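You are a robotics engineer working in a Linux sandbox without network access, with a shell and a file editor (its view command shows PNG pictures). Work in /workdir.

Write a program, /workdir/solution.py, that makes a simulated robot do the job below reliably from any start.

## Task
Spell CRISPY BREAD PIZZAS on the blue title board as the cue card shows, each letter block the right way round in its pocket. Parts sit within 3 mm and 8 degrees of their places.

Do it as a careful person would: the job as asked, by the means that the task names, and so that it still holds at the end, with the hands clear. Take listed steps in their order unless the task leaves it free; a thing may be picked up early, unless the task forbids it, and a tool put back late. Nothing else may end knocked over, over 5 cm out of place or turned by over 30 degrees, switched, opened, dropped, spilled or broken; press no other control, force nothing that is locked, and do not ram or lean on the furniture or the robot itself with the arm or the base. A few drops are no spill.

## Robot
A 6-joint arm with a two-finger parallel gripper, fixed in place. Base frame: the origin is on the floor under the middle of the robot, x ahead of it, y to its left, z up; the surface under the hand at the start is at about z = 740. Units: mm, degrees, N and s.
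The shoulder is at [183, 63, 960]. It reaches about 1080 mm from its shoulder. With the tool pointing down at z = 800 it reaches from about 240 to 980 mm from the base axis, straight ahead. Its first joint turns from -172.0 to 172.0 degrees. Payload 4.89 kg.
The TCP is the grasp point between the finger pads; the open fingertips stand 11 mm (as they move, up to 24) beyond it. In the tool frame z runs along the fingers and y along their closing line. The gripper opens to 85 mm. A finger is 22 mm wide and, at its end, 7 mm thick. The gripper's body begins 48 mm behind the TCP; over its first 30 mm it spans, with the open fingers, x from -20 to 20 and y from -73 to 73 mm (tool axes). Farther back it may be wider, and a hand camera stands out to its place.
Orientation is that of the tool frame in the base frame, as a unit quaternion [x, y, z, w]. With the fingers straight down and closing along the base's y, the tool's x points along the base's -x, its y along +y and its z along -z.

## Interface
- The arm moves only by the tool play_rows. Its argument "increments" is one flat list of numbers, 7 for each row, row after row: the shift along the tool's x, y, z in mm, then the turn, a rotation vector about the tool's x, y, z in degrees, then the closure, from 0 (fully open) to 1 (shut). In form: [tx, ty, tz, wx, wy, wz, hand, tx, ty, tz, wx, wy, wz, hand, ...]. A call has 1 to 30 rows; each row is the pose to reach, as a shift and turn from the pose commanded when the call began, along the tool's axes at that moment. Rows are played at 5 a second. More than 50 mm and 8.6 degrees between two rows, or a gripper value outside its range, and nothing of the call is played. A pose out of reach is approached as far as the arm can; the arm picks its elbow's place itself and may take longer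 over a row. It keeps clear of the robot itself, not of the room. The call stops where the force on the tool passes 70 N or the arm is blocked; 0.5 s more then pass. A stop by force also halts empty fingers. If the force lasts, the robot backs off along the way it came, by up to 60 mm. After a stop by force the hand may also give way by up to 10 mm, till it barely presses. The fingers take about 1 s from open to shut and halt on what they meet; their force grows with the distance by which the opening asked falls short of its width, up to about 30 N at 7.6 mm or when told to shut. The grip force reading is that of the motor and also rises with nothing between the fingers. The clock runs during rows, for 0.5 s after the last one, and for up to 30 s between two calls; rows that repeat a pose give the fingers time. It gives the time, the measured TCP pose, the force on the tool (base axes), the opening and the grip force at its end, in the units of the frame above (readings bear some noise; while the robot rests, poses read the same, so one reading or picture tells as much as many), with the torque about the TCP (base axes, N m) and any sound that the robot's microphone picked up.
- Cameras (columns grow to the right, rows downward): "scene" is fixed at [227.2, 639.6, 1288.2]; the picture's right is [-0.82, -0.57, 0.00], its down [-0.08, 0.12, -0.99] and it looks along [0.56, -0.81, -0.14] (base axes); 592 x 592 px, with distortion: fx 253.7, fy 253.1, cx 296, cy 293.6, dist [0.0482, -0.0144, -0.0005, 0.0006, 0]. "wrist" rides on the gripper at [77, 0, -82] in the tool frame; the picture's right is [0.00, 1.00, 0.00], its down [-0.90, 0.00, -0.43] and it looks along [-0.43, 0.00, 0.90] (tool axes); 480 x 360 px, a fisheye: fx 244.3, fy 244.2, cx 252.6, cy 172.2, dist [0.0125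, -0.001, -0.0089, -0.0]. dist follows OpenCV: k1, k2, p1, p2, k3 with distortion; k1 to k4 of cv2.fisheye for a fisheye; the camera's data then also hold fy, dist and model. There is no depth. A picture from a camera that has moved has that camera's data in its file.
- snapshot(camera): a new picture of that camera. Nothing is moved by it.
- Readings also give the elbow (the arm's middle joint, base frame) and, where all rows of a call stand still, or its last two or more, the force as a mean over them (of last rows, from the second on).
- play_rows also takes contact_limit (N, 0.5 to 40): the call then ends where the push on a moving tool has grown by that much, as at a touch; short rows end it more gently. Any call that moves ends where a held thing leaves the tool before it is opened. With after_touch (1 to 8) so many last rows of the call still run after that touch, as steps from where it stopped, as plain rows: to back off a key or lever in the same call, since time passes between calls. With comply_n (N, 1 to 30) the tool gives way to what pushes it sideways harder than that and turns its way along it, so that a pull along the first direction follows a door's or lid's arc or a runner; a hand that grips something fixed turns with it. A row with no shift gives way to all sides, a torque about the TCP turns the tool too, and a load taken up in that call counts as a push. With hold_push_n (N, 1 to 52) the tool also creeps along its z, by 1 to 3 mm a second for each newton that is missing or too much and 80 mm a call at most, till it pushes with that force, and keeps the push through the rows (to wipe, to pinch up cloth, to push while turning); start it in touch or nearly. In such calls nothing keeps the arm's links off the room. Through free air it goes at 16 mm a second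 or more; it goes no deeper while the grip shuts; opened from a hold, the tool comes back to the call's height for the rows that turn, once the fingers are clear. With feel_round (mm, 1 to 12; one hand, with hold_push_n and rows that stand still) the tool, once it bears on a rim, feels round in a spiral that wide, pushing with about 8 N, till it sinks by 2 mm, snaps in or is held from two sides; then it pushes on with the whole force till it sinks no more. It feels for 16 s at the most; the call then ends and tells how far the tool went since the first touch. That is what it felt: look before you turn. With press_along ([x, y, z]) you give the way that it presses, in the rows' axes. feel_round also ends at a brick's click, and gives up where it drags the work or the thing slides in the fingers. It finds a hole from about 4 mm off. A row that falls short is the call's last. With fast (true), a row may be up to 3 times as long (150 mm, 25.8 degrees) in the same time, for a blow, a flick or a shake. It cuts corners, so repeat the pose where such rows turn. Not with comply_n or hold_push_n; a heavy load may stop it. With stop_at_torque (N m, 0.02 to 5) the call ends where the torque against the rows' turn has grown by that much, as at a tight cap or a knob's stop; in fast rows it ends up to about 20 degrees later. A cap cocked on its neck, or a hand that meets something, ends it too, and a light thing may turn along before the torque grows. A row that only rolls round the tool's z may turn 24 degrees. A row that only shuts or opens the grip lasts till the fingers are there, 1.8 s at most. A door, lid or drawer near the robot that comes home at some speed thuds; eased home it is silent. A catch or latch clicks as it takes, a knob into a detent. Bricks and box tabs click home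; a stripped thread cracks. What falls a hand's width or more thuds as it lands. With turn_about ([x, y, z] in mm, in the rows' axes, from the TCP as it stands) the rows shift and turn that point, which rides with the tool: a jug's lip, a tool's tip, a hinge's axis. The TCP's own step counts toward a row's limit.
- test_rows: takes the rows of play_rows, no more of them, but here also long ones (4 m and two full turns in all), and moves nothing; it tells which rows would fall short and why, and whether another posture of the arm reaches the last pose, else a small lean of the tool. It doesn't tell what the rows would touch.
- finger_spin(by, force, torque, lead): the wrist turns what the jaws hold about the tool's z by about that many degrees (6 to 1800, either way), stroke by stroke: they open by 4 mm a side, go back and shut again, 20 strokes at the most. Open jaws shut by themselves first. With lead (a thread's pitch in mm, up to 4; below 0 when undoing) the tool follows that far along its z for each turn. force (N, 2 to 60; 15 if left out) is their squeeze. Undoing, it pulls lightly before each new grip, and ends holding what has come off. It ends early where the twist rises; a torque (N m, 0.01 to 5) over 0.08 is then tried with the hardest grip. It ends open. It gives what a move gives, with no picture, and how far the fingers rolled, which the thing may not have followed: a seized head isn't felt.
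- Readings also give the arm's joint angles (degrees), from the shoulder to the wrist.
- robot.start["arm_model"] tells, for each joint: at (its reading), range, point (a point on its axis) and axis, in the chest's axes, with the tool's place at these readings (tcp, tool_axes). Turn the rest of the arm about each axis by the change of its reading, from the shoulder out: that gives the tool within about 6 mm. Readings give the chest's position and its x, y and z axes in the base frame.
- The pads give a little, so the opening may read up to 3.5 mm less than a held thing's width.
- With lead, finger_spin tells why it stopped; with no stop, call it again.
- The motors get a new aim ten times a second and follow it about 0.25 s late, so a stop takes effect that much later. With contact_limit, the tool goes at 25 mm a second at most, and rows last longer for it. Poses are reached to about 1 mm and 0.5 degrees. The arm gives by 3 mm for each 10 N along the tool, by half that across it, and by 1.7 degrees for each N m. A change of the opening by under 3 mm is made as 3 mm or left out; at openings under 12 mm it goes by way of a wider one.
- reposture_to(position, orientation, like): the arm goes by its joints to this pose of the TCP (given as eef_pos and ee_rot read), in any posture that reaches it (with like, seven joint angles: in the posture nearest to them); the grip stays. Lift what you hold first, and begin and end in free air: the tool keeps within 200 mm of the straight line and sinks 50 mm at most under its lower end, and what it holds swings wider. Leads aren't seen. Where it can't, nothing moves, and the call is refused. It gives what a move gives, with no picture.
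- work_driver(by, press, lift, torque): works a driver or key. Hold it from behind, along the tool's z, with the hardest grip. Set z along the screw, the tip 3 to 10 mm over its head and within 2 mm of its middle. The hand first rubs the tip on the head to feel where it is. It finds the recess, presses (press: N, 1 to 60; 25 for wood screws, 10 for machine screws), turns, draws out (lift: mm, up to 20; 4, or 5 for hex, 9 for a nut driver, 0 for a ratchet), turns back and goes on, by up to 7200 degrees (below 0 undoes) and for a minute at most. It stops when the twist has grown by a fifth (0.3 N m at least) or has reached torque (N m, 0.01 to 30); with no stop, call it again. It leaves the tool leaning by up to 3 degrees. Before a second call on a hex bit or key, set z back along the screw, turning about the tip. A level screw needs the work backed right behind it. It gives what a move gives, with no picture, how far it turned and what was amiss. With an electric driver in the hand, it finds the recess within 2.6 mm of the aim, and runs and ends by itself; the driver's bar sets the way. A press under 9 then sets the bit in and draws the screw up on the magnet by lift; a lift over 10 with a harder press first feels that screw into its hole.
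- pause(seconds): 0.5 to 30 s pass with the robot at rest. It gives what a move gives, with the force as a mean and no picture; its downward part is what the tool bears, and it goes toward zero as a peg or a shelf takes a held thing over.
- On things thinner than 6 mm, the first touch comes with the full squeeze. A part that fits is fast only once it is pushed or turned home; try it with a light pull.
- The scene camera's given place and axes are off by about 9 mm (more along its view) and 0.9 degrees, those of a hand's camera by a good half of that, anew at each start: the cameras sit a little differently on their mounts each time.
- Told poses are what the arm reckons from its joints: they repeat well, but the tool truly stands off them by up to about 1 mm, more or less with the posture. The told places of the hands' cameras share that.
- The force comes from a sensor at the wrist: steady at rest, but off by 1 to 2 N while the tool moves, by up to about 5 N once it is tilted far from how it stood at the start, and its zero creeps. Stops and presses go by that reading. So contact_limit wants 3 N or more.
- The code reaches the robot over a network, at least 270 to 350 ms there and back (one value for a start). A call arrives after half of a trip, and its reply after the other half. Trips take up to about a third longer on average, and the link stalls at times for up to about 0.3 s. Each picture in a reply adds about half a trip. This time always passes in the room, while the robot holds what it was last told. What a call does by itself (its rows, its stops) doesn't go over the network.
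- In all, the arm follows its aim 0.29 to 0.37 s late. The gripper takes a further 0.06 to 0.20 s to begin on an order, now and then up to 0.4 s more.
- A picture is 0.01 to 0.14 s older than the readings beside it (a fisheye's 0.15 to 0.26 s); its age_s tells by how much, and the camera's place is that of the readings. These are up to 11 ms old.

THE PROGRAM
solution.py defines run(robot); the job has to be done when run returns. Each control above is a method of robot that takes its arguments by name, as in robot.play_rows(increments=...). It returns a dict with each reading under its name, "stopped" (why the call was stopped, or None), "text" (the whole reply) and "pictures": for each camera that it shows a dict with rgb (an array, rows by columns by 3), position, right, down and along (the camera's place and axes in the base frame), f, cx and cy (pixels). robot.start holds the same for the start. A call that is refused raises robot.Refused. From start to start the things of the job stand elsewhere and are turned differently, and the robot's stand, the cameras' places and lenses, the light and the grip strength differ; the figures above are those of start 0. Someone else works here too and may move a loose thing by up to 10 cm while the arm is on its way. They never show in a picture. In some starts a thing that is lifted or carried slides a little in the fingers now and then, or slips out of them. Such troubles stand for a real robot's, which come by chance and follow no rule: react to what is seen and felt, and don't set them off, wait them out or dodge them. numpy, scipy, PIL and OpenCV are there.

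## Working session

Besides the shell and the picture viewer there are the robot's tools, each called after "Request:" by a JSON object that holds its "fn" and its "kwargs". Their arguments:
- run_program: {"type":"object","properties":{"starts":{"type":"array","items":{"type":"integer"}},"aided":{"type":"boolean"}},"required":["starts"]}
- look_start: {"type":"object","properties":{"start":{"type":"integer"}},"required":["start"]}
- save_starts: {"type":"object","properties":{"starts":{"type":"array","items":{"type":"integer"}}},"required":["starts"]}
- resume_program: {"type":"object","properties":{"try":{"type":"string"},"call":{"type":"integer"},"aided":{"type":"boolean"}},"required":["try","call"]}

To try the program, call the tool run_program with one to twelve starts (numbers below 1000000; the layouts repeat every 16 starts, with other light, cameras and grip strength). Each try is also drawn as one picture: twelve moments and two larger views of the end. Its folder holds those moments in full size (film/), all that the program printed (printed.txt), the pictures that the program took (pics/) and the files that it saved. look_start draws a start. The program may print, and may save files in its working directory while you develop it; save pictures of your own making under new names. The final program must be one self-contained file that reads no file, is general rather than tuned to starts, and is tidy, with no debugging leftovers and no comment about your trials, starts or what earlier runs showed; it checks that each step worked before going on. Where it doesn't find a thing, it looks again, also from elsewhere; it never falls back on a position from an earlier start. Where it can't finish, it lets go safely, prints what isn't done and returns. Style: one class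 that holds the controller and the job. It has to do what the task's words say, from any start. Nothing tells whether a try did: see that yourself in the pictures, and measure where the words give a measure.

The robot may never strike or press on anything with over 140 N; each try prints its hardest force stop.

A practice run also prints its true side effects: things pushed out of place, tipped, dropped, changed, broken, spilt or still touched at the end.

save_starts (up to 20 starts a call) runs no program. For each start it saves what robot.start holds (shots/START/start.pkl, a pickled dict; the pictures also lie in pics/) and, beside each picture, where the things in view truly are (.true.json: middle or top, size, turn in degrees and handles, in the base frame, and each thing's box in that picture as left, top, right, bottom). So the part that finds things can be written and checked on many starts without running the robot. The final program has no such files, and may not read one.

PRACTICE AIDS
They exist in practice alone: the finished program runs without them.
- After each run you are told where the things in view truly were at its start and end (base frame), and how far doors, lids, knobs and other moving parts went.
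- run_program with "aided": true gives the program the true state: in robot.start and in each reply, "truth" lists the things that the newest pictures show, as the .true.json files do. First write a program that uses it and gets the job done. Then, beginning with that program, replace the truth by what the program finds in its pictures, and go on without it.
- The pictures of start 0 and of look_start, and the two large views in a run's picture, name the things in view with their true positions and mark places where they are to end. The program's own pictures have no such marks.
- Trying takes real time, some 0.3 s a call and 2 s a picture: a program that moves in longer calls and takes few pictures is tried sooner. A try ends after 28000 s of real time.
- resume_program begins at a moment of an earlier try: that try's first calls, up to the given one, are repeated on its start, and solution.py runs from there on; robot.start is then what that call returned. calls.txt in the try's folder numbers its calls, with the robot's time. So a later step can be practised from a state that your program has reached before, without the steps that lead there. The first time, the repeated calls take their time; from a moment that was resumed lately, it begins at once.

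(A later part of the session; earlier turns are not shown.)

```bash
cd /workdir && ls && cat build.sh && wc -l src/*.py && cat src/a_head.py
```

```text
__pycache__
ba.py
ba2.py
build.sh
cal_004_start1.pkl
cal_004_start12.pkl
cal_004_start3.pkl
cal_004_start7.pkl
card.py
dev_tail.py
geo.py
glyphs.pkl
learn.py
lg.py
m.png
m2.png
m_scene.png
m_wrist.png
mont.py
patches.pkl
pics
poly.pkl
replay.py
runs
shots
solution.py
src
src_v1
start0
t1.py
t2.py
t3.py
t4.py
t5.py
t6.py
t7.py
t8.py
t_common.py
trace.py
trace2.py
trace3.py
#!/bin/bash
cd /workdir
cat src/[a-d]_*.py > solution.py
for f in "$@"; do cat $f >> solution.py; done
python3 -m py_compile solution.py && wc -l solution.py
  292 src/a_head.py
  467 src/b_vision.py
  163 src/c_motion.py
  420 src/d_job.py
 1342 total
"""Spell CRISPY BREAD PIZZAS on the title board with the letter blocks.

The wrist camera is calibrated on the board. Each block is then read, gripped across its
letter's height, measured in the fingers above its pocket and lowered in under a force guard.
Blocks that lie out of reach, askew or on the wrong face are first set down on a free spot.

Poses are 4 x 4 matrices; units are mm, degrees and N. Board and block frames have x along
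the reading direction, y toward the top of the letters and z out of the lettered face.
"""

from collections import Counter
from itertools import product
from types import SimpleNamespace

import cv2
import numpy as np
from numpy.linalg import inv, norm
from scipy.optimize import least_squares
from scipy.spatial.transform import Rotation

# The title and its board, whose frame lies in the middle of the top face.
WORDS = ("CRISPY", "BREAD", "PIZZAS")
ROW_Y = (40.0, -16.0, -72.0)
POCKET_PITCH, POCKET_HALF, POCKET_DEPTH = 38.0, 16.1, 6.0
POCKETS = [(letter, (i - (len(word) - 1) / 2) * POCKET_PITCH, y)
           for word, y in zip(WORDS, ROW_Y) for i, letter in enumerate(word)]
BOARD_HALF = np.array([128.0, 105.0, 11.0])
HEADING_HALF, HEADING_Y = (88.0, 7.0), 81.0
TABLE_Z, TRAY_FLOOR = 740.0, 4.0

# The cue card leans back on its stand; its frame lies in the middle of its blue panel.
CARD_HALF = np.array([155.0, 118.0, 4.0])
CARD_PANEL_HALF = np.array([113.0, 77.5])
CARD_LEAN, CARD_PANEL_Z = 30.0, 83.0

# The blocks, with the outlines of their letters in tenths of a millimetre about the middle.
BLOCK_HALF = np.array([15.0, 15.0, 9.0])
GLYPHS = {
    "A": "-96,-99 -24,99 24,99 96,-99 59,-99 39,-48 -39,-48 -59,-99; -32,-19 32,-19 0,72",
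    "B": "-84,-99 -84,99 19,99 45,94 63,85 75,70 79,50 73,26 50,5 77,-11 89,-28 91,-50 80,-77 "
         "60,-91 30,-99; -46,-10 18,-10 43,-20 52,-42 43,-63 22,-71 -46,-71; "
         "-46,72 10,72 32,64 41,45 32,25 12,18 -46,18",
    "C": "-28,95 -59,79 -81,49 -90,0 -83,-44 -67,-72 -35,-93 3,-100 43,-94 73,-76 91,-48 59,-35 "
         "45,-57 24,-69 -1,-71 -23,-64 -39,-49 -52,-6 -48,31 -33,57 -7,69 13,70 31,66 45,57 "
         "57,38 89,49 72,77 44,94 12,100",
    "D": "-84,99 -84,-99 0,-99 32,-93 58,-79 79,-54 91,-22 92,8 82,50 53,83 23,95 -15,99; "
         "-46,71 -7,71 18,66 35,54 48,36 54,4 49,-26 36,-51 16,-66 -5,-70 -46,-70",
    "E": "-77,99 77,99 77,71 -39,71 -39,15 68,15 68,-13 -39,-13 -39,-71 84,-71 84,-99 -77,-99",
    "I": "-19,99 19,99 19,-99 -19,-99",
    "K": "-85,99 -47,99 -47,5 48,99 90,99 6,15 97,-99 55,-99 -19,-7 -47,-29 -47,-99 -85,-99",
    "O": "0,100 38,94 71,71 88,39 94,0 88,-39 71,-71 38,-94 0,-100 -38,-94 -71,-71 -88,-39 "
         "-94,0 -88,39 -71,71 -38,94; 0,71 27,65 47,45 56,0 47,-45 27,-65 0,-71 -27,-65 "
         "-47,-45 -56,0 -47,45 -27,65",
    "P": "-77,99 20,99 42,96 62,87 77,72 85,48 84,23 74,-1 57,-17 41,-24 20,-27 -38,-27 -38,-99 "
         "-77,-99; -39,71 12,71 33,64 44,52 47,34 42,17 30,6 12,1 -39,1",
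    "R": "-86,99 25,99 58,90 77,75 86,55 85,25 74,4 42,-15 97,-99 54,-99 5,-23 -46,-23 -46,-99 "
         "-86,-99; -46,71 15,71 37,64 47,50 47,28 34,12 18,7 -46,7",
    "S": "-46,92 -64,79 -74,62 -76,38 -69,19 -58,7 -39,-3 13,-16 31,-23 42,-33 44,-49 33,-66 "
         "11,-72 -14,-71 -33,-64 -49,-42 -84,-48 -70,-78 -45,-93 -20,-99 22,-99 58,-87 72,-74 "
         "81,-54 82,-34 74,-14 50,5 28,13 -12,22 -34,33 -40,51 -32,66 -13,73 8,74 29,66 43,47 "
         "76,54 66,78 50,90 25,99 -14,100",
    "T": "-84,99 84,99 84,71 19,71 19,-99 -19,-99 -19,71 -84,71",
    "Y": "-90,99 -51,99 0,12 51,99 90,99 19,-18 19,-99 -19,-99 -19,-18",
    "Z": "-68,99 72,99 72,71 -39,-71 79,-71 79,-99 -79,-99 -79,-71 34,71 -68,71",
}
TWO_WAY_LETTERS = "ISZ"

# The arm: first axis, shoulder height, usable stretch of both links, wrist offsets, roll range.
ARM_AXIS, SHOULDER_Z, MAX_STRETCH = np.array([60.0, 0.0, 0.0]), 960.0, 806.0
WRIST_SIDE, WRIST_LINK, WRIST_TO_TCP, WRIST_RADIUS, MAX_ROLL = 133.0, 100.0, 242.0, 60.0, 166.0

# The hand: its openings, how far the fingertips pass the TCP at an opening, a finger's section
# as (outward from the pad, back from the tip), and spheres round body and camera as (x, y, z, r).
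WIDE, AROUND, SNUG, SQUEEZE = 85.2, 44.0, 37.0, 18.0
TIP_AT_GAP = ((0.0, 30.0, 44.0, 85.0), (24.0, 23.5, 21.9, 11.0))
FINGER_SECTION = [(0, 0), (7, 0), (0, 7), (7.5, 7), (0, 15), (8, 15), (0, 25), (10, 25), (0, 37),
                  (16, 37), (30, 55), (40, 75)]
HAND_SPHERES = [(0, 0, -100, 42), (0, 0, -140, 42), (0, 0, -190, 45), (0, 0, -242, 60),
                (84, 0, -96, 26), (50, 0, -115, 18), (-55, 0, -112, 28)]
MAX_TILT = 52.0

# Heights over the board's face: a carried block's underside, empty fingertips, and the TCP for
# a close look, a search and an overview.
CARRY, PASS, CLOSE_LOOK, SEARCH_LOOK, OVERVIEW = 24.0, 40.0, 62.0, 130.0, 340.0
# Views of the board for the calibration: offset from its middle, height, and the camera's direction.
CALIBRATION_VIEWS = [((0, 80), 130, 0), ((0, -80), 100, 0), ((0, -40), 90, -80), ((0, 40), 90, 80),
                     ((0, 0), CLOSE_LOOK, 0)]
TOUCH, SEAT_PUSH = 4.5, 7.0         # forces that end a guarded descent
NUDGES = [(0, 0), (0, 0), (1.2, 0), (-1.2, 0), (0, 1.2), (0, -1.2)]
MAX_STEPS, MAX_SETBACKS = 200, 40

UP = np.array([0.0, 0.0, 1.0])
UNKNOWN, BLUE, WARM = 0, 1, 2       # colours in a picture; wood, trays and blocks are warm
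BARE, LEAD, COVERED = 1, 2, 3       # cells of the table's chart; trays and letters are leads
CHART_CELL = 6.0
INK = 0.15                          # redness from which a pixel belongs to a letter
POLAR_RADII, POLAR_STEPS = np.linspace(0.15, 2.1, 14), 72


def pose(shift=(0, 0, 0), turn=(0, 0, 0)):
    """A pose from a position and a rotation vector."""
    out = np.eye(4)
    out[:3, :3] = Rotation.from_rotvec(np.asarray(turn, float), degrees=True).as_matrix()
    out[:3, 3] = shift
    return out


def frame(origin, x, z):
    """A pose whose z axis is z and whose x axis is as near to x as it can be."""
    z = unit(z)
    x = unit(x - np.dot(x, z) * z)
    out = np.eye(4)
    out[:3] = np.column_stack([x, np.cross(z, x), z, origin])
    return out


def between(a, b):
    """Shift and rotation vector that lead from pose a to pose b, in a's axes."""
    step = inv(a) @ b
    return np.r_[step[:3, 3], Rotation.from_matrix(step[:3, :3]).as_rotvec(degrees=True)]


def is_near(a, b, distance, angle):
    step = between(a, b)
    return norm(step[:3]) < distance and norm(step[3:]) < angle


def apply(where, points):
    return np.asarray(points, float) @ where[:3, :3].T + where[:3, 3]


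def raised(where, height):
    return pose(UP * height) @ where


def pointing_down(point, yaw):
    """A tool pose whose camera looks in the direction yaw."""
    return pose(point, UP * yaw) @ np.diag([-1.0, 1.0, -1.0, 1.0])


def unit(v):
    v = np.asarray(v, float)
    return v / np.maximum(norm(v, axis=-1, keepdims=True), 1e-9)


def heading(v):
    return np.degrees(np.arctan2(v[1], v[0]))


def tilt(v):
    """Angle of a unit vector from straight up."""
    return np.degrees(np.arccos(np.clip(v[2], -1, 1)))


def apart(a, b):
    """Level distance between points."""
    return norm(np.asarray(a)[..., :2] - np.asarray(b)[..., :2], axis=-1)


def grid(xs, ys, z=0.0):
    x, y = np.meshgrid(xs, ys)
    return np.stack([x, y, np.full(x.shape, float(z))], -1)


def lattice(where, half=BLOCK_HALF):
    """Corners of a box and the middles of its edges and faces."""
    return apply(where, np.array(list(product((-1, 0, 1), repeat=3))) * half)


def underside(where):
    """Height of a block's lowest corner."""
    return lattice(where)[:, 2].min()


def box_distance(points, where, half):
    """Signed distance from points to a box."""
    over = np.abs((points - where[:3, 3]) @ where[:3, :3]) - half
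    return norm(np.maximum(over, 0), axis=-1) + np.minimum(over.max(-1), 0)


def likeness(a, b):
    """Normalised correlation of two patches."""
    return float(unit((a - a.mean()).ravel()) @ unit((b - b.mean()).ravel()))


def lookup(image, px, smooth=cv2.INTER_LINEAR):
    """Values of an image at pixel positions of any shape; zero outside it."""
    flat = np.nan_to_num(px, nan=-9).astype(np.float32).reshape(-1, px.shape[-2], 2)
    return cv2.remap(image, flat, None, smooth).reshape(px.shape[:-1] + image.shape[2:])


def polar_print(ink, cell):
    """A letter's middle, size, and spectrum round that middle, from a square patch of ink."""
    m = cv2.moments(ink)
    if m["m00"] < 4:
        return None
    middle = np.array([m["m10"], m["m01"]]) / m["m00"]
    size = np.sqrt((m["mu20"] + m["mu02"]) / m["m00"])
    angle = np.linspace(0, 2 * np.pi, POLAR_STEPS, endpoint=False)
    rings = middle + size * POLAR_RADII[:, None, None] * np.c_[np.cos(angle), np.sin(angle)]
    values = lookup(cv2.GaussianBlur(ink, (0, 0), 0.1 * size), rings)
    values = (values - np.average(values.mean(1), weights=POLAR_RADII)) * POLAR_RADII[:, None] ** 0.5
    return SimpleNamespace(middle=(middle - (len(ink) - 1) / 2) * cell, size=size * cell,
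                           spectrum=np.fft.rfft(values / max(norm(values), 1e-9)))


def edge_table(rows):
    """Edge points: place, direction of the bright side, direction of the edge, normal of the face
    that the edge bounds, colour channel (3 is the darkest of the three) and kind."""
    point, bright, along, normal, channel, kind = map(np.array, zip(*rows))
    return SimpleNamespace(point=point, bright=bright, along=along, normal=normal, channel=channel, kind=kind)


def rectangle_edges(where, half, spacing, sign, channel, kind):
    """Edge points round a rectangle that is darker (sign 1) or brighter (-1) inside."""
    for axis, side in product((0, 1), (-1, 1)):
        out, along = where[:3, axis] * side, where[:3, 1 - axis]
        span = half[1 - axis] - 3.0
        for s in np.linspace(-span, span, int(2 * span / spacing) + 1):
            yield where[:3, 3] + out * half[axis] + along * s, out * sign, along, where[:3, 2], channel, kind


def board_edges():
    rows = list(rectangle_edges(pose(), BOARD_HALF - 0.3, 5.0, 1, 0, "border"))
    for _, x, y in POCKETS:
        rows += rectangle_edges(pose([x, y, -0.8]), (POCKET_HALF,) * 2, 6.0, 1, 1, "rim")
    return edge_table(rows)


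def block_edges():
    """The edges of a block's lettered face and of its sides, which are slightly rounded."""
    rows = list(rectangle_edges(pose(UP * (BLOCK_HALF[2] - 0.2)), BLOCK_HALF, 2.5, -1, 3, "face"))
    for yaw in range(0, 360, 90):
        side = pose(turn=UP * yaw) @ pose([0, -BLOCK_HALF[1], 0], (90, 0, 0))
        rows += rectangle_edges(side, BLOCK_HALF[::2], 2.5, -1, 3, "side")
    return rows


def glyph_model(outline):
    """Ink patch, polar print and edge points of a lettered block."""
    loops = [np.array([p.split(",") for p in loop.split()], float) / 10
             for loop in outline.split(";")]
    fine = np.zeros((384, 384), np.float32)
    cv2.fillPoly(fine, [np.round((loop * 8 + 191.5) * 16).astype(np.int32) for loop in loops],
                 1.0, shift=4)
    rows = block_edges()
    for loop in loops:
        for a, b in zip(loop, np.roll(loop, -1, 0)):
            along, count = unit(b - a), max(1, int(norm(b - a) / 1.6))
            out = np.array([along[1], -along[0]])
            col, row = np.round(((a + b) / 2 + 0.6 * out) * 8 + 191.5).astype(int)
            out *= -1 if fine[row, col] else 1
            rows += [(np.r_[a + (b - a) * (i + 0.5) / count, BLOCK_HALF[2] + 0.2],
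                      np.r_[out, 0], np.r_[along, 0], UP, 1, "ink") for i in range(count)]
    ink = cv2.resize(fine, (96, 96), interpolation=cv2.INTER_AREA)
    return SimpleNamespace(face=cv2.GaussianBlur(ink, (0, 0), 1.2)[22:74, 22:74],
                           print=polar_print(ink, 0.5), edges=edge_table(rows))


class Speller:
    """Drives the arm, reads the wrist camera and lays the title."""

    def __init__(self, robot):
        self.robot = robot
        self.reading = robot.start
        self.aim = self.tool()          # where the last command should have left the tool
        self.gap = WIDE                 # the opening last commanded
        self.mount = np.eye(4)          # the true wrist camera in the frame of the told one
        self.top = TABLE_Z + 2 * BOARD_HALF[2]      # height of the board's face
        self.board = None
        self.card = None
        self.wood = None                # tint and redness of the table
        self.filled = set()             # pockets in which the right block was seen seated
        self.blocks = []                # loose blocks: letter (None if hidden) and pose
        self.held = None                # the block in the fingers, posed in the tool frame
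        self.lost = None                # where a block last went missing
        self.failed_grips = []          # tool poses at which a grip came to nothing
        self.cells = grid(np.arange(200, 1300, CHART_CELL), np.arange(-900, 900, CHART_CELL), TABLE_Z)
        self.chart = np.zeros(self.cells.shape[:2], np.uint8)
        self.glyphs = {letter: glyph_model(outline) for letter, outline in GLYPHS.items()}
        self.board_edges = board_edges()

    @property
    def table(self):
        return self.top - 2 * BOARD_HALF[2]

    def tool(self):
        """The measured tool pose."""
        out = pose(self.reading["eef_pos"])
        out[:3, :3] = Rotation.from_quat(self.reading["ee_rot"]).as_matrix()
        return out
```

```bash
cd /workdir && cat src/b_vision.py
```

```text
    # ----------------------------------------------------------------------- pictures

    def look(self):
        """Take a wrist picture and sort its pixels by colour."""
        shot = self.robot.snapshot(camera="wrist")["pictures"]["wrist"]
        rgb = np.asarray(shot["rgb"], np.float32)
        red, green, blue = cv2.split(cv2.GaussianBlur(rgb, (0, 0), 0.6))
        tint = (blue - red) / (blue + red + 60)
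        colour = np.select([tint > 0.2, tint < -0.05], [BLUE, WARM], UNKNOWN).astype(np.uint8)
        told = frame(shot["position"], shot["right"], shot["along"])
        return SimpleNamespace(
            rgb=rgb, tint=tint, colour=colour, redness=(red - 2 * green + blue) / (red + 50) * (red > blue),
            told=told, camera=told @ self.mount, tool=self.tool(), dist=np.asarray(shot["dist"]),
            focal=np.array([shot["f"], shot["fy"]]), centre=np.array([shot["cx"], shot["cy"]]))

    def observe(self, tipped_near=None):
        """Take a picture and learn from it about the held block, the board, the table and the blocks.

        Blocks that do not lie face up are read only round the point tipped_near."""
        view = self.look()
        view.shows_held = self.held is not None and self.measure_held(view)
        self.black_out(view)
        view.shows_board = self.board_distance(view.tool[:3, 3]) < 50 and self.track_board(view)
        self.note_ground(view)
        self.note_blocks(view, tipped_near)
        return view

    def black_out(self, view):
        """Remove the held block and the cue card's panel from a picture."""
        shapes = [self.silhouette(view, view.tool @ self.held.pose)] if self.held else []
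        if self.card is not None:
            angle = np.linspace(0, 2 * np.pi, 80)
            ring = np.clip(1.5 * np.c_[np.cos(angle), np.sin(angle), 0 * angle], -1, 1)
            px = self.project(view, apply(self.card, ring * np.r_[CARD_PANEL_HALF + 6, 0]))
            shapes.append(px.round().astype(np.int32))
        for image, shape in product((view.rgb, view.redness, view.colour), shapes):
            cv2.fillPoly(image, [shape], 0)

    def silhouette(self, view, block_pose):
        px = self.project(view, lattice(block_pose, BLOCK_HALF + 1.0))
        return cv2.convexHull(px.round().astype(np.int32))

    @staticmethod
    def project(view, points, camera=None):
        """Pixels at which points of the base frame appear."""
        camera = view.camera if camera is None else camera
        local = (points - camera[:3, 3]) @ camera[:3, :3]
        angle = np.arctan2(np.hypot(local[..., 0], local[..., 1]), local[..., 2])[..., None]
        limited = np.minimum(angle, 1.3)
        bent = angle * np.polyval(np.r_[view.dist[::-1], 1], limited ** 2)
        return view.centre + view.focal * bent * unit(local[..., :2])

    @staticmethod
    def cast(view, px, origin, normal=UP):
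        """Points in which the rays of pixels meet a plane; rays that miss it end far away."""
        flat = (np.asarray(px, float) - view.centre) / view.focal
        angle = bent = norm(flat, axis=-1, keepdims=True)
        for _ in range(5):
            angle = bent / np.polyval(np.r_[view.dist[::-1], 1], angle ** 2)
        rays = np.concatenate([unit(flat) * np.sin(angle), np.cos(angle)], -1) @ view.camera[:3, :3].T
        eye = view.camera[:3, 3]
        length = np.dot(origin - eye, normal) / (rays @ normal + 1e-12)
        return eye + rays * np.where(length > 0, length, 1e5)[..., None]

    def sample(self, view, image, points, smooth=cv2.INTER_LINEAR):
        return lookup(image, self.project(view, points), smooth)

    def find_edges(self, view, where, edges, reach, colour):
        """Seek each edge point of a posed model within reach of where it should appear."""
        points = apply(where, edges.point)
        px = self.project(view, points)
        along = unit(self.project(view, points + edges.along @ where[:3, :3].T) - px)
        across = np.c_[along[:, 1], -along[:, 0]]
        scale = ((self.project(view, points + edges.bright @ where[:3, :3].T) - px) * across).sum(1)
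        across *= np.sign(scale)[:, None]
        step = np.maximum(reach * np.abs(scale), 2.0)[:, None] / 12
        line = px[:, None] + across[:, None] * (step * np.arange(-13, 14))[..., None]
        rows = np.arange(len(px))
        profile = sum(lookup(view.rgb, line + along[:, None] * s, cv2.INTER_CUBIC) for s in (-1, 0, 1))
        profile = np.dstack([profile, profile.min(2)])[rows, :, edges.channel]
        rise = cv2.GaussianBlur(np.gradient(profile, axis=1), (5, 1), 1.0) / step
        peak = rise[:, 1:-1].argmax(1) + 1
        before, best, after = (rise[rows, peak + k] for k in (-1, 0, 1))
        offset = peak - 13 + 0.5 * (before - after) / np.minimum(before - 2 * best + after, -1e-6)
        found = px + across * step * np.clip(offset, -13, 13)[:, None]

        eye = unit(apply(inv(where), view.camera[:3, 3]) - edges.point)
        facing, inward = (eye * edges.normal).sum(1), (eye * edges.bright).sum(1)
        sides = found[:, None] + across[:, None] * [[-2.2], [2.2]]
        dark, bright = lookup(colour, sides, cv2.INTER_NEAREST).T
        shade, light = lookup(view.rgb, sides).min(2).T
        stark = (shade < 0.8 * light) & (lookup(view.redness, sides).max(1) < INK)
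        visible = np.select(
            [edges.kind == kind for kind in ("rim", "border", "face", "side")],
            [(dark == BLUE) & (bright == BLUE) & (inward < 0.6 * facing),
             (dark == BLUE) & (bright == WARM) & (inward < -0.05 * facing),
             stark, stark & (facing > 0.2) & (inward > 0.02)], True)
        visible &= ((line > 1) & (line < np.array(colour.shape[::-1]) - 2)).all((1, 2))
        good = visible & (best >= np.maximum(before, after)) & (best > 0.025 * profile.mean(1))
        return SimpleNamespace(point=edges.point[good], kind=edges.kind[good], px=found[good],
                               across=across[good], scale=np.abs(scale[good]),
                               sought=edges.kind[visible])

    def misfit(self, view, where, seen, camera=None):
        """Distances in pixels between found edges and those of the posed model."""
        return ((seen.px - self.project(view, apply(where, seen.point), camera)) * seen.across).sum(1)

    def fit(self, view, where, edges, reaches, sigma, prior=None, colour=None):
        """Pose a model by its edges; sigma is how far it may stray from prior in its own axes.

        Returns the pose and the edges found, with those that fit marked."""
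        prior = where if prior is None else prior
        colour = view.colour if colour is None else colour
        x = np.r_[between(prior, where), 0.0]
        for reach in reaches:
            seen = self.find_edges(view, prior @ pose(x[:3], x[3:6]), edges, reach, colour)
            swell = (seen.kind == "ink") * seen.scale
            slack = max(0.35, 0.3 * reach * np.median(np.r_[seen.scale, 1.0]) - 0.3)
            weight = np.ones(len(seen.px))

            def errors(x):
                return self.misfit(view, prior @ pose(x[:3], x[3:6]), seen) - x[6] * swell

            for _ in range(4):
                error = errors(x)
                weight = 1 / (1 + (error / slack) ** 2) / (2 * slack) ** 2
                slopes = np.column_stack([(errors(x + d) - error) / 0.01 for d in np.eye(7) * 0.01])
                stiffness = np.r_[sigma, 0.2] ** -2.0
                x -= np.linalg.solve(slopes.T * weight @ slopes + np.diag(stiffness),
                                     slopes.T @ (weight * error) + stiffness * x)
        seen.fits = np.abs(errors(x)) < 0.8
        return prior @ pose(x[:3], x[3:6]), seen

    # ---------------------------------------------------------------- board and card

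    def fit_board(self, view, guess, reaches, sigma):
        """The board's pose near a guess and the edges that show it, or None."""
        colour = view.colour.copy()
        for where in [b.pose for b in self.blocks] + [self.seat(i, guess) for i in self.filled]:
            if norm(where[:3, 3] - guess[:3, 3]) < 200:
                cv2.fillConvexPoly(colour, self.silhouette(view, where), UNKNOWN)
        where, seen = self.fit(view, guess, self.board_edges, reaches, sigma, colour=colour)
        if seen.fits.sum() < max(30, 0.5 * len(seen.sought)):
            return None
        for axis, side in product((0, 1), (-1, 1)):
            for margin, wrong in ((-7.0, WARM), (28.0, BLUE)):
                strip = np.zeros((30, 3))
                strip[:, axis] = side * (BOARD_HALF[axis] + margin)
                strip[:, 1 - axis] = np.linspace(-0.9, 0.9, 30) * BOARD_HALF[1 - axis]
                strip[:, 2] = -2 * BOARD_HALF[2] * (margin > 0)
                near = self.sample(view, colour, apply(where, strip), cv2.INTER_NEAREST)
                hidden = margin > 0 and self.beyond_board(view, where, apply(where, strip))
                if ((near == wrong) & ~np.asarray(hidden)).sum() > max(6, 0.5 * (near != UNKNOWN).sum()):
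                    return None
        return where, seen

    def beyond_board(self, view, where, points):
        """Which points on the table the board hides from the camera."""
        crossing = self.cast(view, self.project(view, points), where[:3, 3])
        return box_distance(crossing, where, BOARD_HALF + 6) < 0

    def search_board(self, view):
        """Find the board anywhere in a picture by its outline and heading."""
        cell, side = 5.0, np.arange(-40, 41) * 5.0
        below = view.camera[:3, 3]
        plane = grid(below[0] + np.arange(-700, 701, cell), below[1] + np.arange(-700, 701, cell), self.top)
        colour = self.sample(view, view.colour, plane, cv2.INTER_NEAREST)
        outline = np.float32(colour == BLUE) - 0.5 * np.float32(colour == WARM)
        red = self.sample(view, view.rgb[..., 0].copy(), plane)
        if not (colour == BLUE).any():
            return None
        white = np.float32((red > 1.6 * np.median(red[colour == BLUE])) & (colour != WARM))
        guesses = []
        for yaw in range(-180, 180, 4):
            x, y, _ = np.moveaxis(apply(pose(turn=-UP * yaw), grid(side, side)), -1, 0)
            over = np.maximum(np.abs(x) - BOARD_HALF[0], np.abs(y) - BOARD_HALF[1])
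            shape = np.float32(over < 0) - 1.5 * np.float32((over > 5) & (over < 30))
            words = np.float32((np.abs(x) < HEADING_HALF[0]) & (np.abs(y - HEADING_Y) < HEADING_HALF[1]))
            score = (cv2.matchTemplate(outline, shape, cv2.TM_CCORR)
                     + 2 * cv2.matchTemplate(white, words, cv2.TM_CCORR))
            _, best, _, (col, row) = cv2.minMaxLoc(score)
            guesses.append((best, yaw, plane[row + 40, col + 40]))
        _, yaw, middle = max(guesses, key=lambda guess: guess[0])
        fits = [self.fit_board(view, pose(middle, UP * (yaw + flip)), (14, 9, 5, 3, 2), (30, 30, 10, 1, 1, 6))
                for flip in (0, 180)]
        return max(filter(None, fits), key=lambda fit: fit[1].fits.sum(), default=None)

    def track_board(self, view):
        """Update the board's pose from a picture; False if the picture does not show the board."""
        fit = (self.fit_board(view, self.board, (3, 2, 1.5), (2, 2, 0.7, 0.15, 0.15, 1))
               or self.search_board(view))
        if fit is not None:
            self.put_board(fit[0])
        return fit is not None

    def put_board(self, where):
        """Record the board's pose; if it has moved, what was known of loose blocks on it is void."""
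        before, self.board = self.board, pose([*where[:2, 3], self.top], UP * heading(where[:3, 0]))
        if before is not None and not is_near(before, self.board, 6, 3):
            self.blocks = [b for b in self.blocks if not self.on_board(b)
                           and box_distance(b.pose[:3, 3], before, BOARD_HALF * (1, 1, 9)) > 0]

    def fit_card(self, view):
        """Update the cue card's pose from the outline of its blue panel."""
        def card(x):
            return (pose([x[0], x[1], self.table + CARD_PANEL_Z], UP * (x[2] - 90))
                    @ pose(turn=(90 - CARD_LEAN, 0, 0)))

        def errors(x, px):
            where = card(x)
            flat = apply(inv(where), self.cast(view, px, where[:3, 3], where[:3, 2]))
            return np.minimum((np.abs(flat[:, :2]) - CARD_PANEL_HALF).max(1), 500)

        blue = np.uint8(view.colour == BLUE)
        blue[cv2.erode(view.rgb.max(2), np.ones((7, 7))) < 0.25 * np.median(view.rgb.max(2))] = 2
        contours = cv2.findContours(np.uint8(blue == 1), cv2.RETR_EXTERNAL, cv2.CHAIN_APPROX_NONE)[0]
        clear = cv2.dilate(blue, np.ones((3, 3))) < 2
        for contour in sorted(contours, key=len, reverse=True)[:3]:
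            px = contour[:, 0]
            if len(px) < 150 or self.board_distance(self.cast(view, px.mean(0), self.board[:3, 3])) < 0:
                continue
            hull = cv2.convexHull(contour)
            px = np.array([p for p in px if clear[p[1], p[0]]
                           and cv2.pointPolygonTest(hull, p.astype(float), True) < 3], float)
            if len(px) < 100:
                continue
            middle = self.cast(view, px.mean(0), UP * (self.table + CARD_PANEL_Z))
            toward = heading(middle - view.camera[:3, 3])
            best = min((least_squares(errors, [*middle[:2], toward + turn], args=(px,), loss="soft_l1")
                        for turn in (-35, 0, 35)), key=lambda result: result.cost)
            if np.median(np.abs(best.fun)) < 4:
                self.card = card(best.x)
                return True
        return False

    def board_distance(self, point):
        """Level distance of a point from the board; negative over it."""
        return box_distance(point, self.board, np.r_[BOARD_HALF[:2], 1e4])

    def on_board(self, block):
        return self.board_distance(block.pose[:3, 3]) < 8

    def seat(self, index, board=None):
        """The pose of a block that sits in a pocket."""
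        _, x, y = POCKETS[index]
        return (self.board if board is None else board) @ pose([x, y, BLOCK_HALF[2] - POCKET_DEPTH])

    def sits_in(self, block, index):
        error = between(self.seat(index), block.pose)
        return (block.letter == POCKETS[index][0] and np.hypot(*error[:2]) < 2.6
                and abs(error[2]) < 2.6 and np.abs(error[3:]).max() < 6)

    def open_pockets(self, letter=None):
        return [i for i, pocket in enumerate(POCKETS)
                if i not in self.filled and letter in (None, pocket[0])]

    # -------------------------------------------------------------------------- table

    def note_ground(self, view):
        """Chart which parts of the table a picture shows bare and which may bear blocks."""
        px = self.project(view, self.cells)
        colour = lookup(view.colour, px, cv2.INTER_NEAREST)
        tint, redness = (lookup(cv2.blur(image, (3, 3)), px) for image in (view.tint, view.redness))
        if self.wood is None:
            round_board = (colour == WARM) & (np.abs(self.board_distance(self.cells) - 70) < 50)
            if round_board.sum() < 50:
                return
            self.wood = np.percentile(tint[round_board], 65), np.percentile(redness[round_board], 35)
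        kind = np.select([colour == BLUE, redness > self.wood[1] + 0.05, tint < self.wood[0] + 0.05],
                         [COVERED, LEAD, BARE], COVERED)
        eye = view.camera[:3, 3]
        seen = (colour != UNKNOWN) & (apart(self.cells, eye) < 1.7 * (eye[2] - self.table))
        self.chart[seen] = kind[seen]

    def over_table(self):
        """Which cells of the chart lie well inside the part of the table that has been seen."""
        bare = cv2.morphologyEx(np.uint8(self.chart == BARE), cv2.MORPH_OPEN, np.ones((5, 5)))
        inside = np.zeros_like(bare)
        if bare.any():
            cv2.fillConvexPoly(inside, cv2.convexHull(cv2.findNonZero(bare)), 1)
        return (cv2.erode(inside, np.ones((7, 7))) > 0) & (apart(self.cells, ARM_AXIS) < 1120)

    def free_spots(self, near):
        """A few bare places on the table within easy reach, the nearest first."""
        bare = cv2.medianBlur(np.uint8(self.chart == BARE), 3)
        room = cv2.distanceTransform(bare, cv2.DIST_L2, 3) * CHART_CELL
        good = ((room > 42) & (np.abs(apart(self.cells, ARM_AXIS) - 560) < 190)
                & (self.board_distance(self.cells) > 60))
        for block in self.blocks:
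            good &= apart(self.cells, block.pose[:3, 3]) > 75
        points, spots = self.cells[good], []
        while len(points) and len(spots) < 4:
            spots.append(points[apart(points, near).argmin()])
            points = points[apart(points, spots[-1]) > 70]
        return spots

    def floors_at(self, view, point):
        """The heights at which a block may rest at a point."""
        if self.board_distance(point) < 0:
            return np.array([self.top - POCKET_DEPTH, self.top])
        angle = np.linspace(0, 2 * np.pi, 24)
        ring = np.c_[point[0] + 27 * np.cos(angle), point[1] + 27 * np.sin(angle), 0 * angle + self.table]
        redness = self.sample(view, view.redness, ring)[self.sample(view, view.tint, ring) < -0.05]
        on_tray = len(redness) == 0 or self.wood is None or np.median(redness) > self.wood[1] + 0.045
        return np.array([self.table + TRAY_FLOOR * on_tray])

    # ------------------------------------------------------------------------- blocks

    def red_marks(self, view):
        """The blobs of ink in a picture that are large enough to read: mask, pixel and rough place."""
        count, labels, stats, middles = cv2.connectedComponentsWithStats(np.uint8(view.redness > INK))
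        marks = []
        for i in range(1, count):
            place = self.cast(view, middles[i], UP * self.top)
            scale = view.focal[0] / norm(place - view.camera[:3, 3])
            if scale > 0.8 and 12 < stats[i, cv2.CC_STAT_AREA] / scale ** 2 < 900:
                marks.append(SimpleNamespace(mask=labels == i, px=middles[i], place=place))
        return marks

    def read_mark(self, view, mark, normals):
        """The block whose letter a red blob is, if its face looks along one of the normals."""
        near = cv2.dilate(np.uint8(mark.mask), np.ones((5, 5))) > 0
        strength = view.rgb[..., 0] - view.rgb[..., 1]
        ink = np.float32(np.clip(2 * strength / np.percentile(strength[mark.mask], 85) - 0.5, 0, 1) * near)
        eye, side = view.camera[:3, 3], (np.arange(72) - 35.5) * 0.7
        guesses = []
        for normal in normals:
            if np.dot(unit(eye - mark.place), normal) < 0.35:
                continue
            plane = frame(mark.place, np.cross(normal, (0.3, 0.2, 1.0)), normal)
            seen = polar_print(self.sample(view, ink, apply(plane, grid(side, side))), 0.7)
            for letter, glyph in self.glyphs.items() if seen else ():
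                match = np.fft.irfft((seen.spectrum * glyph.print.spectrum.conj()).sum(0))
                middle = eye + (apply(plane, [*seen.middle, 0]) - eye) * glyph.print.size / seen.size
                if self.table - 15 < middle[2] < self.top + 70:
                    face = frame(middle, plane[:3, 0], normal) @ pose(turn=UP * match.argmax() * 360 / POLAR_STEPS)
                    guesses.append((match.max(), letter, face @ pose([*-glyph.print.middle, -BLOCK_HALF[2]])))
        guesses.sort(key=lambda guess: -guess[0])
        found = [self.fit_block(view, letter, where) for match, letter, where in guesses[:4]
                 if match > max(0.6, guesses[0][0] - 0.06)]
        return max(filter(None, found), key=lambda block: block.match, default=None)

    def fit_block(self, view, letter, where):
        """Refine a block's pose, or give None if the picture shows no such block there."""
        glyph = self.glyphs[letter]
        where, seen = self.fit(view, where, glyph.edges, (2.5, 1.8, 1.5), (20, 20, 20, 8, 8, 20))
        side = (np.arange(52) - 25.5) * 0.5
        face = self.sample(view, view.rgb, apply(where, grid(side, side, BLOCK_HALF[2])))
        if letter in TWO_WAY_LETTERS:
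            # These letters barely show which end is up; the wood's dark streak runs below the middle.
            margins = face[:, np.r_[0:6, 46:52]].mean(1)
            yellow = margins[:, 0] / (margins[:, 2] + 1)
            if yellow[29:37].mean() > yellow[15:23].mean():
                where, face = where @ pose(turn=UP * 180), face[::-1, ::-1]
        match = -likeness(face[..., 1] / (face[..., 0] + 1), glyph.face)
        outline = (seen.fits & (seen.kind != "ink")).sum()
        hidden = np.percentile(face[..., 0], 4) < 0.5 * np.median(face[..., 0])
        if match < 0.88 or outline < 10 or hidden or not self.table - 8 < underside(where) < self.top + 45:
            return None
        return SimpleNamespace(letter=letter, pose=where, match=match)

    def settle(self, view, block):
        """Refit a block that lies flat at the height of the table, a tray, a pocket or the board."""
        middle = block.pose[:3, 3]
        heights = self.floors_at(view, middle) + BLOCK_HALF[2]
        height = heights[np.abs(heights - middle[2]).argmin()]
        distance = norm(middle - view.camera[:3, 3])
        if tilt(block.pose[:3, 2]) < distance / 26 and abs(height - middle[2]) < distance / 40:
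            place = self.cast(view, self.project(view, middle), UP * height)
            block.pose = self.fit(view, frame(place, block.pose[:3, 0], UP), self.glyphs[block.letter].edges,
                                  (1.5,), (9, 9, 0.1, 0.05, 0.05, 9))[0]

    def note_blocks(self, view, tipped_near):
        """Read the blocks in a picture; view.loose and view.seated tell what it showed."""
        tipped = [pose(turn=UP * yaw)[:3, :3] @ pose(turn=(0, angle, 0))[:3, 2]
                  for angle, step in ((30, 45), (60, 30), (90, 20)) for yaw in range(0, 360, step)]
        read, view.loose, view.seated = [], [], set()
        for mark in self.red_marks(view):
            block = self.read_mark(view, mark, [UP])
            if block is None and tipped_near is not None and apart(mark.place, tipped_near) < 130:
                block = self.read_mark(view, mark, tipped)
            if block is not None and not self.overlaps(block, read):
                self.settle(view, block)
                if view.shows_board or not self.on_board(block):
                    read.append(block)
        seats = np.array([self.seat(i)[:3, 3] for i in range(len(POCKETS))])
        for block in read:
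            distances = norm(seats - block.pose[:3, 3], axis=1)
            index = int(distances.argmin())
            if self.sits_in(block, index) and norm(seats[index] - view.camera[:3, 3]) < 185:
                view.seated.add(index)
            elif index not in self.filled or distances[index] > 11:
                view.loose.append(block)
        self.filled |= view.seated
        self.blocks = view.loose + [old for old in self.blocks
                                    if not self.overlaps(old, read) and not self.is_gone(view, old)]

    @staticmethod
    def overlaps(block, others):
        return any(norm(block.pose[:3, 3] - other.pose[:3, 3]) < 16 for other in others)

    def is_gone(self, view, block):
        """Whether a picture clearly shows no letter where a known block should show one."""
        eye, side = view.camera[:3, 3] - block.pose[:3, 3], np.linspace(-13, 13, 14)
        if block.letter is None or norm(eye) > 280 or np.dot(unit(eye), block.pose[:3, 2]) < 0.6:
            return False
        px = self.project(view, apply(block.pose, grid(side, side, BLOCK_HALF[2])))
        clear = lookup(view.colour, px, cv2.INTER_NEAREST) != UNKNOWN
        return clear.mean() > 0.9 and lookup(view.redness, px).max() < 0.9 * INK

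    def note_blank(self, view, near, reach):
        """Find a block near a point that hides its letter, lying face down or on its side."""
        pale, side = cv2.GaussianBlur(view.rgb.min(2), (0, 0), 0.7), np.arange(-reach - 24, reach + 25, 2.0)
        guesses = []
        for yaw, depth in product(range(0, 180, 10), (15, 9)):
            points = apply(pose([*near[:2], self.top], UP * yaw), grid(side, side))
            patch = self.sample(view, pale, points)
            inside = cv2.erode(patch, np.ones((depth - 2, 13)))
            strips = cv2.blur(patch, (11, 1)), cv2.blur(patch, (1, depth - 4))
            outside = np.max([np.roll(strips[axis], sign * (half // 2 + 3), axis)
                              for axis, half in enumerate((depth, 15)) for sign in (-1, 1)], 0)
            contrast = (inside - outside) / (inside + 30) * (apart(points, near) < reach)
            contrast[self.sample(view, view.tint, points) > 0.03] = 0
            best = np.unravel_index(contrast.argmax(), contrast.shape)
            guesses.append((contrast[best], yaw, depth, points[best]))
        for contrast, yaw, depth, point in sorted(guesses, key=lambda guess: -guess[0])[:4]:
            block = self.fit_blank(view, point, yaw, depth) if contrast > 0.04 else None
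            if block is not None and not self.overlaps(block, [b for b in self.blocks if b.letter]):
                self.blocks = [block] + [old for old in self.blocks if not self.overlaps(old, [block])]
                return block
        return None

    def fit_blank(self, view, point, yaw, depth):
        """Pose a block by a plain upper face that reaches depth to either side of its long axis."""
        half_height = BLOCK_HALF[1:].sum() - depth
        height = self.floors_at(view, point).mean() + 2 * half_height
        place = self.cast(view, self.project(view, point), UP * height)
        edges = edge_table(rectangle_edges(pose(), (BLOCK_HALF[0], depth), 1.5, -1, 3, "face"))
        face, seen = self.fit(view, pose(place, UP * yaw), edges, (4, 2.5, 1.5), (9, 9, 2, 1, 1, 9))
        if seen.fits.sum() < 0.7 * len(edges.point):
            return None
        away = np.dot(face[:3, 1], place - view.camera[:3, 3]) > 0
        turn = 180 if depth > half_height else -90 if away else 90
        return SimpleNamespace(letter=None, pose=face @ pose(-UP * half_height, (turn, 0, 0)))

    def measure_held(self, view):
        """Update the pose of the held block in the tool frame; False if it cannot be read."""
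        expected = view.tool @ self.held.pose
        face = apply(expected, UP * BLOCK_HALF[2])
        px = self.project(view, face)
        normals = [apply(pose(turn=view.tool[:3, 1] * angle), expected[:3, 2])
                   for angle in (0, -15, 15, -30, 30)]
        for mark in sorted(self.red_marks(view), key=lambda mark: norm(mark.px - px))[:2]:
            mark.place = self.cast(view, mark.px, face, expected[:3, 2])
            block = self.read_mark(view, mark, normals) if norm(mark.px - px) < 50 else None
            if block is None or norm(block.pose[:3, 3] - expected[:3, 3]) > 22:
                continue
            where = block.pose
            if block.letter in TWO_WAY_LETTERS and np.dot(where[:3, 0], expected[:3, 0]) < -0.5:
                where = where @ pose(turn=UP * 180)
            if np.dot(where[:3, 2], expected[:3, 2]) > np.cos(np.radians(3.5)):
                where = self.fit(view, frame(where[:3, 3], where[:3, 0], expected[:3, 2]),
                                 self.glyphs[block.letter].edges, (1.5,), (3, 3, 3, 0.2, 0.2, 3))[0]
            self.held = SimpleNamespace(letter=block.letter, pose=inv(view.tool) @ where)
            return True
        return False
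```

```bash
cd /workdir && cat src/c_motion.py
```

```text
    # -------------------------------------------------------------- reach and clearance

    @staticmethod
    def arm(tool):
        """How the arm stands for a tool pose: stretch, last joint's roll and its zero, wrist housings."""
        z = tool[:3, 2]
        wrist = tool[:3, 3] - WRIST_TO_TCP * z - ARM_AXIS
        radius = np.hypot(*wrist[:2])
        swing = np.arctan2(wrist[1], wrist[0]) - np.arcsin(WRIST_SIDE / max(radius, WRIST_SIDE))
        side = np.array([-np.sin(swing), np.cos(swing), 0.0])
        zero = unit(np.cross(side, z))
        corner = wrist + WRIST_LINK * zero
        forearm = corner - WRIST_SIDE * side
        return SimpleNamespace(
            radius=radius, stretch=norm(forearm - UP * SHOULDER_Z), zero=zero,
            roll=np.degrees(np.arctan2(np.dot(np.cross(zero, tool[:3, 0]), z), np.dot(zero, tool[:3, 0]))),
            housings=ARM_AXIS + np.array([corner, forearm]))

    def reaches(self, tool, slack=0.0):
        arm = self.arm(tool)
        return (arm.stretch <= MAX_STRETCH + slack and abs(arm.roll) <= MAX_ROLL + slack
                and arm.radius > 260 - 10 * slack)

    def leaned(self, tool, pivot, limit=45):
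        """The pose, leaned about a point just as far as the arm needs to stretch out to it."""
        axis = unit(np.cross(tool[:3, 3] - ARM_AXIS, UP))
        for angle in range(limit + 1):
            out = pose(pivot, axis * angle) @ pose(-pivot) @ tool
            if self.arm(out).stretch <= MAX_STRETCH:
                break
        return out

    def hand(self, tool, gap, grip=None):
        """Spheres (x, y, z, radius) that stand for the hand, the wrist and a block held by grip."""
        gap = max(gap, 2 * BLOCK_HALF[0])
        tip = np.interp(gap, *TIP_AT_GAP)
        spheres = np.array(HAND_SPHERES + [(x, side * (gap / 2 + out), tip - back, 0)
                                           for out, back in FINGER_SECTION for side in (-1, 1)
                                           for x in (-11, -5.5, 0, 5.5, 11)], float)
        if grip is not None:
            spheres = np.vstack([spheres, np.pad(lattice(grip), ((0, 0), (0, 1)))])
        spheres[:, :3] = apply(tool, spheres[:, :3])
        return np.vstack([spheres, np.c_[self.arm(tool).housings, [WRIST_RADIUS] * 2]])

    def clearance(self, tool, gap, grip=None, target=None):
        """The least distance of the hand from the table and all known things but the target block."""
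        spheres = self.hand(tool, gap, grip)
        floor = self.table + TRAY_FLOOR
        if target is not None:
            floor = np.clip(underside(target.pose), self.table, floor)
        blocks = [b.pose for b in self.blocks if b is not target] + [self.seat(i) for i in self.filled]
        boxes = [(where, BLOCK_HALF) for where in blocks if norm(where[:3, 3] - tool[:3, 3]) < 190]
        if self.board is not None:
            boxes.append((raised(self.board, -BOARD_HALF[2]), BOARD_HALF))
        if self.card is not None:
            boxes.append((self.card, CARD_HALF + 8))
        distances = [spheres[:, 2] - floor] + [box_distance(spheres[:, :3], *box) for box in boxes]
        return (np.min(distances, 0) - spheres[:, 3]).min()

    def lifted(self, tool, extra=0.0, grip=None):
        """The pose raised, if need be, to the height at which the hand travels."""
        grip = self.held.pose if self.held else grip
        spheres = self.hand(tool, AROUND, grip)
        height = self.top + extra + (PASS if grip is None else CARRY)
        return raised(tool, max(0.0, height - (spheres[:, 2] - spheres[:, 3]).min()))

    # ------------------------------------------------------------------------- motion

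    def play(self, poses, contact_limit=None):
        """Move through poses. True if a touch ended a guarded move; any other stop is a setback."""
        guard = {} if contact_limit is None else {"contact_limit": contact_limit}
        for first in range(0, len(poses), 20):
            part = poses[first:first + 20]
            rows = [[*between(self.aim, where), 1 - self.gap / WIDE] for where in part]
            self.reading = self.robot.play_rows(increments=np.ravel(rows).tolist(), **guard)
            stopped, tool = self.reading["stopped"], self.tool()
            offset = 0.3 * between(part[-1], tool)
            self.aim = tool if stopped else part[-1] @ pose(offset[:3], offset[3:])
            if self.held and (self.reading["finger_gap"] < 24 or "left the tool" in str(stopped)):
                self.held, self.lost = None, tool[:3, 3]
                raise RuntimeError("a block slipped out of the fingers")
            if stopped and guard:
                return True
            if stopped or not is_near(part[-1], tool, 8, 4):
                raise RuntimeError(f"a move fell short: {stopped}")
        return False

    def path(self, start, end):
        """Rows from one pose to another; the wrist rolls the way that its range allows."""
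        if is_near(start, end, 0.5, 0.3):
            return []
        rolls = self.arm(start).roll, self.arm(end).roll
        count = int(norm(end[:3, 3] - start[:3, 3]) / (25 if self.held else 42)) + 1
        while True:
            poses = []
            for share in np.arange(1, count + 1) / count:
                mix = (1 - share) * start + share * end
                mix[:3, 2] = unit(mix[:3, 2])
                poses.append(frame(mix[:3, 3], self.arm(mix).zero, mix[:3, 2])
                             @ pose(turn=UP * np.interp(share, (0, 1), rolls)))
            turn = max(norm(between(a, b)[3:]) for a, b in zip([start] + poses, poses))
            needed = np.ceil(max(count * turn, abs(rolls[1] - rolls[0]) / 2) / 7.6)
            if needed <= count:
                return poses
            count = int(needed)

    def travel(self, target, gap=None):
        """Go to a pose in free air: up, across on the first route that is clear, and down."""
        if gap is not None and not self.held:
            self.gap = gap
        grip = self.held.pose if self.held else None
        routes = []
        for extra, inward in product((0, 40, 220), (0, 140)):
            ends = [self.lifted(where, extra) for where in (self.aim, target)]
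            ends = [where if self.reaches(where, 4) else self.leaned(where, where[:3, 3]) for where in ends]
            detour = [pose(unit(ARM_AXIS - where[:3, 3] * (1, 1, 0)) * inward) @ where for where in ends]
            stops = [self.aim, ends[0], *detour, ends[1], target]
            legs = [self.path(a, b) for a, b in zip(stops, stops[1:])]
            room = min((self.clearance(where, self.gap, grip) if self.reaches(where, 6) else -50
                        for leg in legs[1:] for where in leg), default=50)
            routes.append((room, sum(legs, [])))
            if room > 5:
                break
        room, poses = max(routes, key=lambda route: route[0])
        if room < -8:
            raise RuntimeError("no clear way leads there")
        self.play(poses + [target])

    def rise(self):
        """Go straight up to travelling height."""
        poses = self.path(self.aim, self.lifted(self.aim))
        self.play(poses)

    def descend(self, target, contact_limit):
        """Come down on a pose from straight above; the height over it at which a touch ended that."""
        above = raised(target, max(0.0, self.aim[2, 3] - target[2, 3]))
        if not is_near(self.aim, above, 8, 6):
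            self.travel(self.lifted(target))
        height = max(0.0, self.aim[2, 3] - target[2, 3])
        heights = np.r_[np.arange(height, 12, -4.5), np.arange(min(height, 10), 0, -2.0), 0.0]
        if self.play([raised(target, h) for h in heights], contact_limit):
            return self.tool()[2, 3] - target[2, 3]
        return None

    def set_gap(self, gap):
        self.gap = gap
        self.play([self.aim])

    def go_look(self, point, height, yaw, gap=WIDE):
        """Bring the camera over a point, facing as near to the direction yaw as there is room for."""
        point = np.r_[point[:2], self.top]
        grip = self.held.pose if self.held else None
        for back, turn in product((0, 50, 120), sorted(range(-180, 180, 15), key=abs)):
            spot = point + UP * (height + back / 2) + unit(ARM_AXIS - point * (1, 1, 0)) * back
            tool = self.leaned(pointing_down(spot, yaw + turn), point)
            if self.reaches(tool) and self.clearance(tool, gap, grip) > 8:
                return self.travel(tool, gap)
        raise RuntimeError("there is no room for a look")

    def facing(self, tool=None):
        """The direction in which the camera faces."""
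        return heading(-(self.aim if tool is None else tool)[:3, 0])
```

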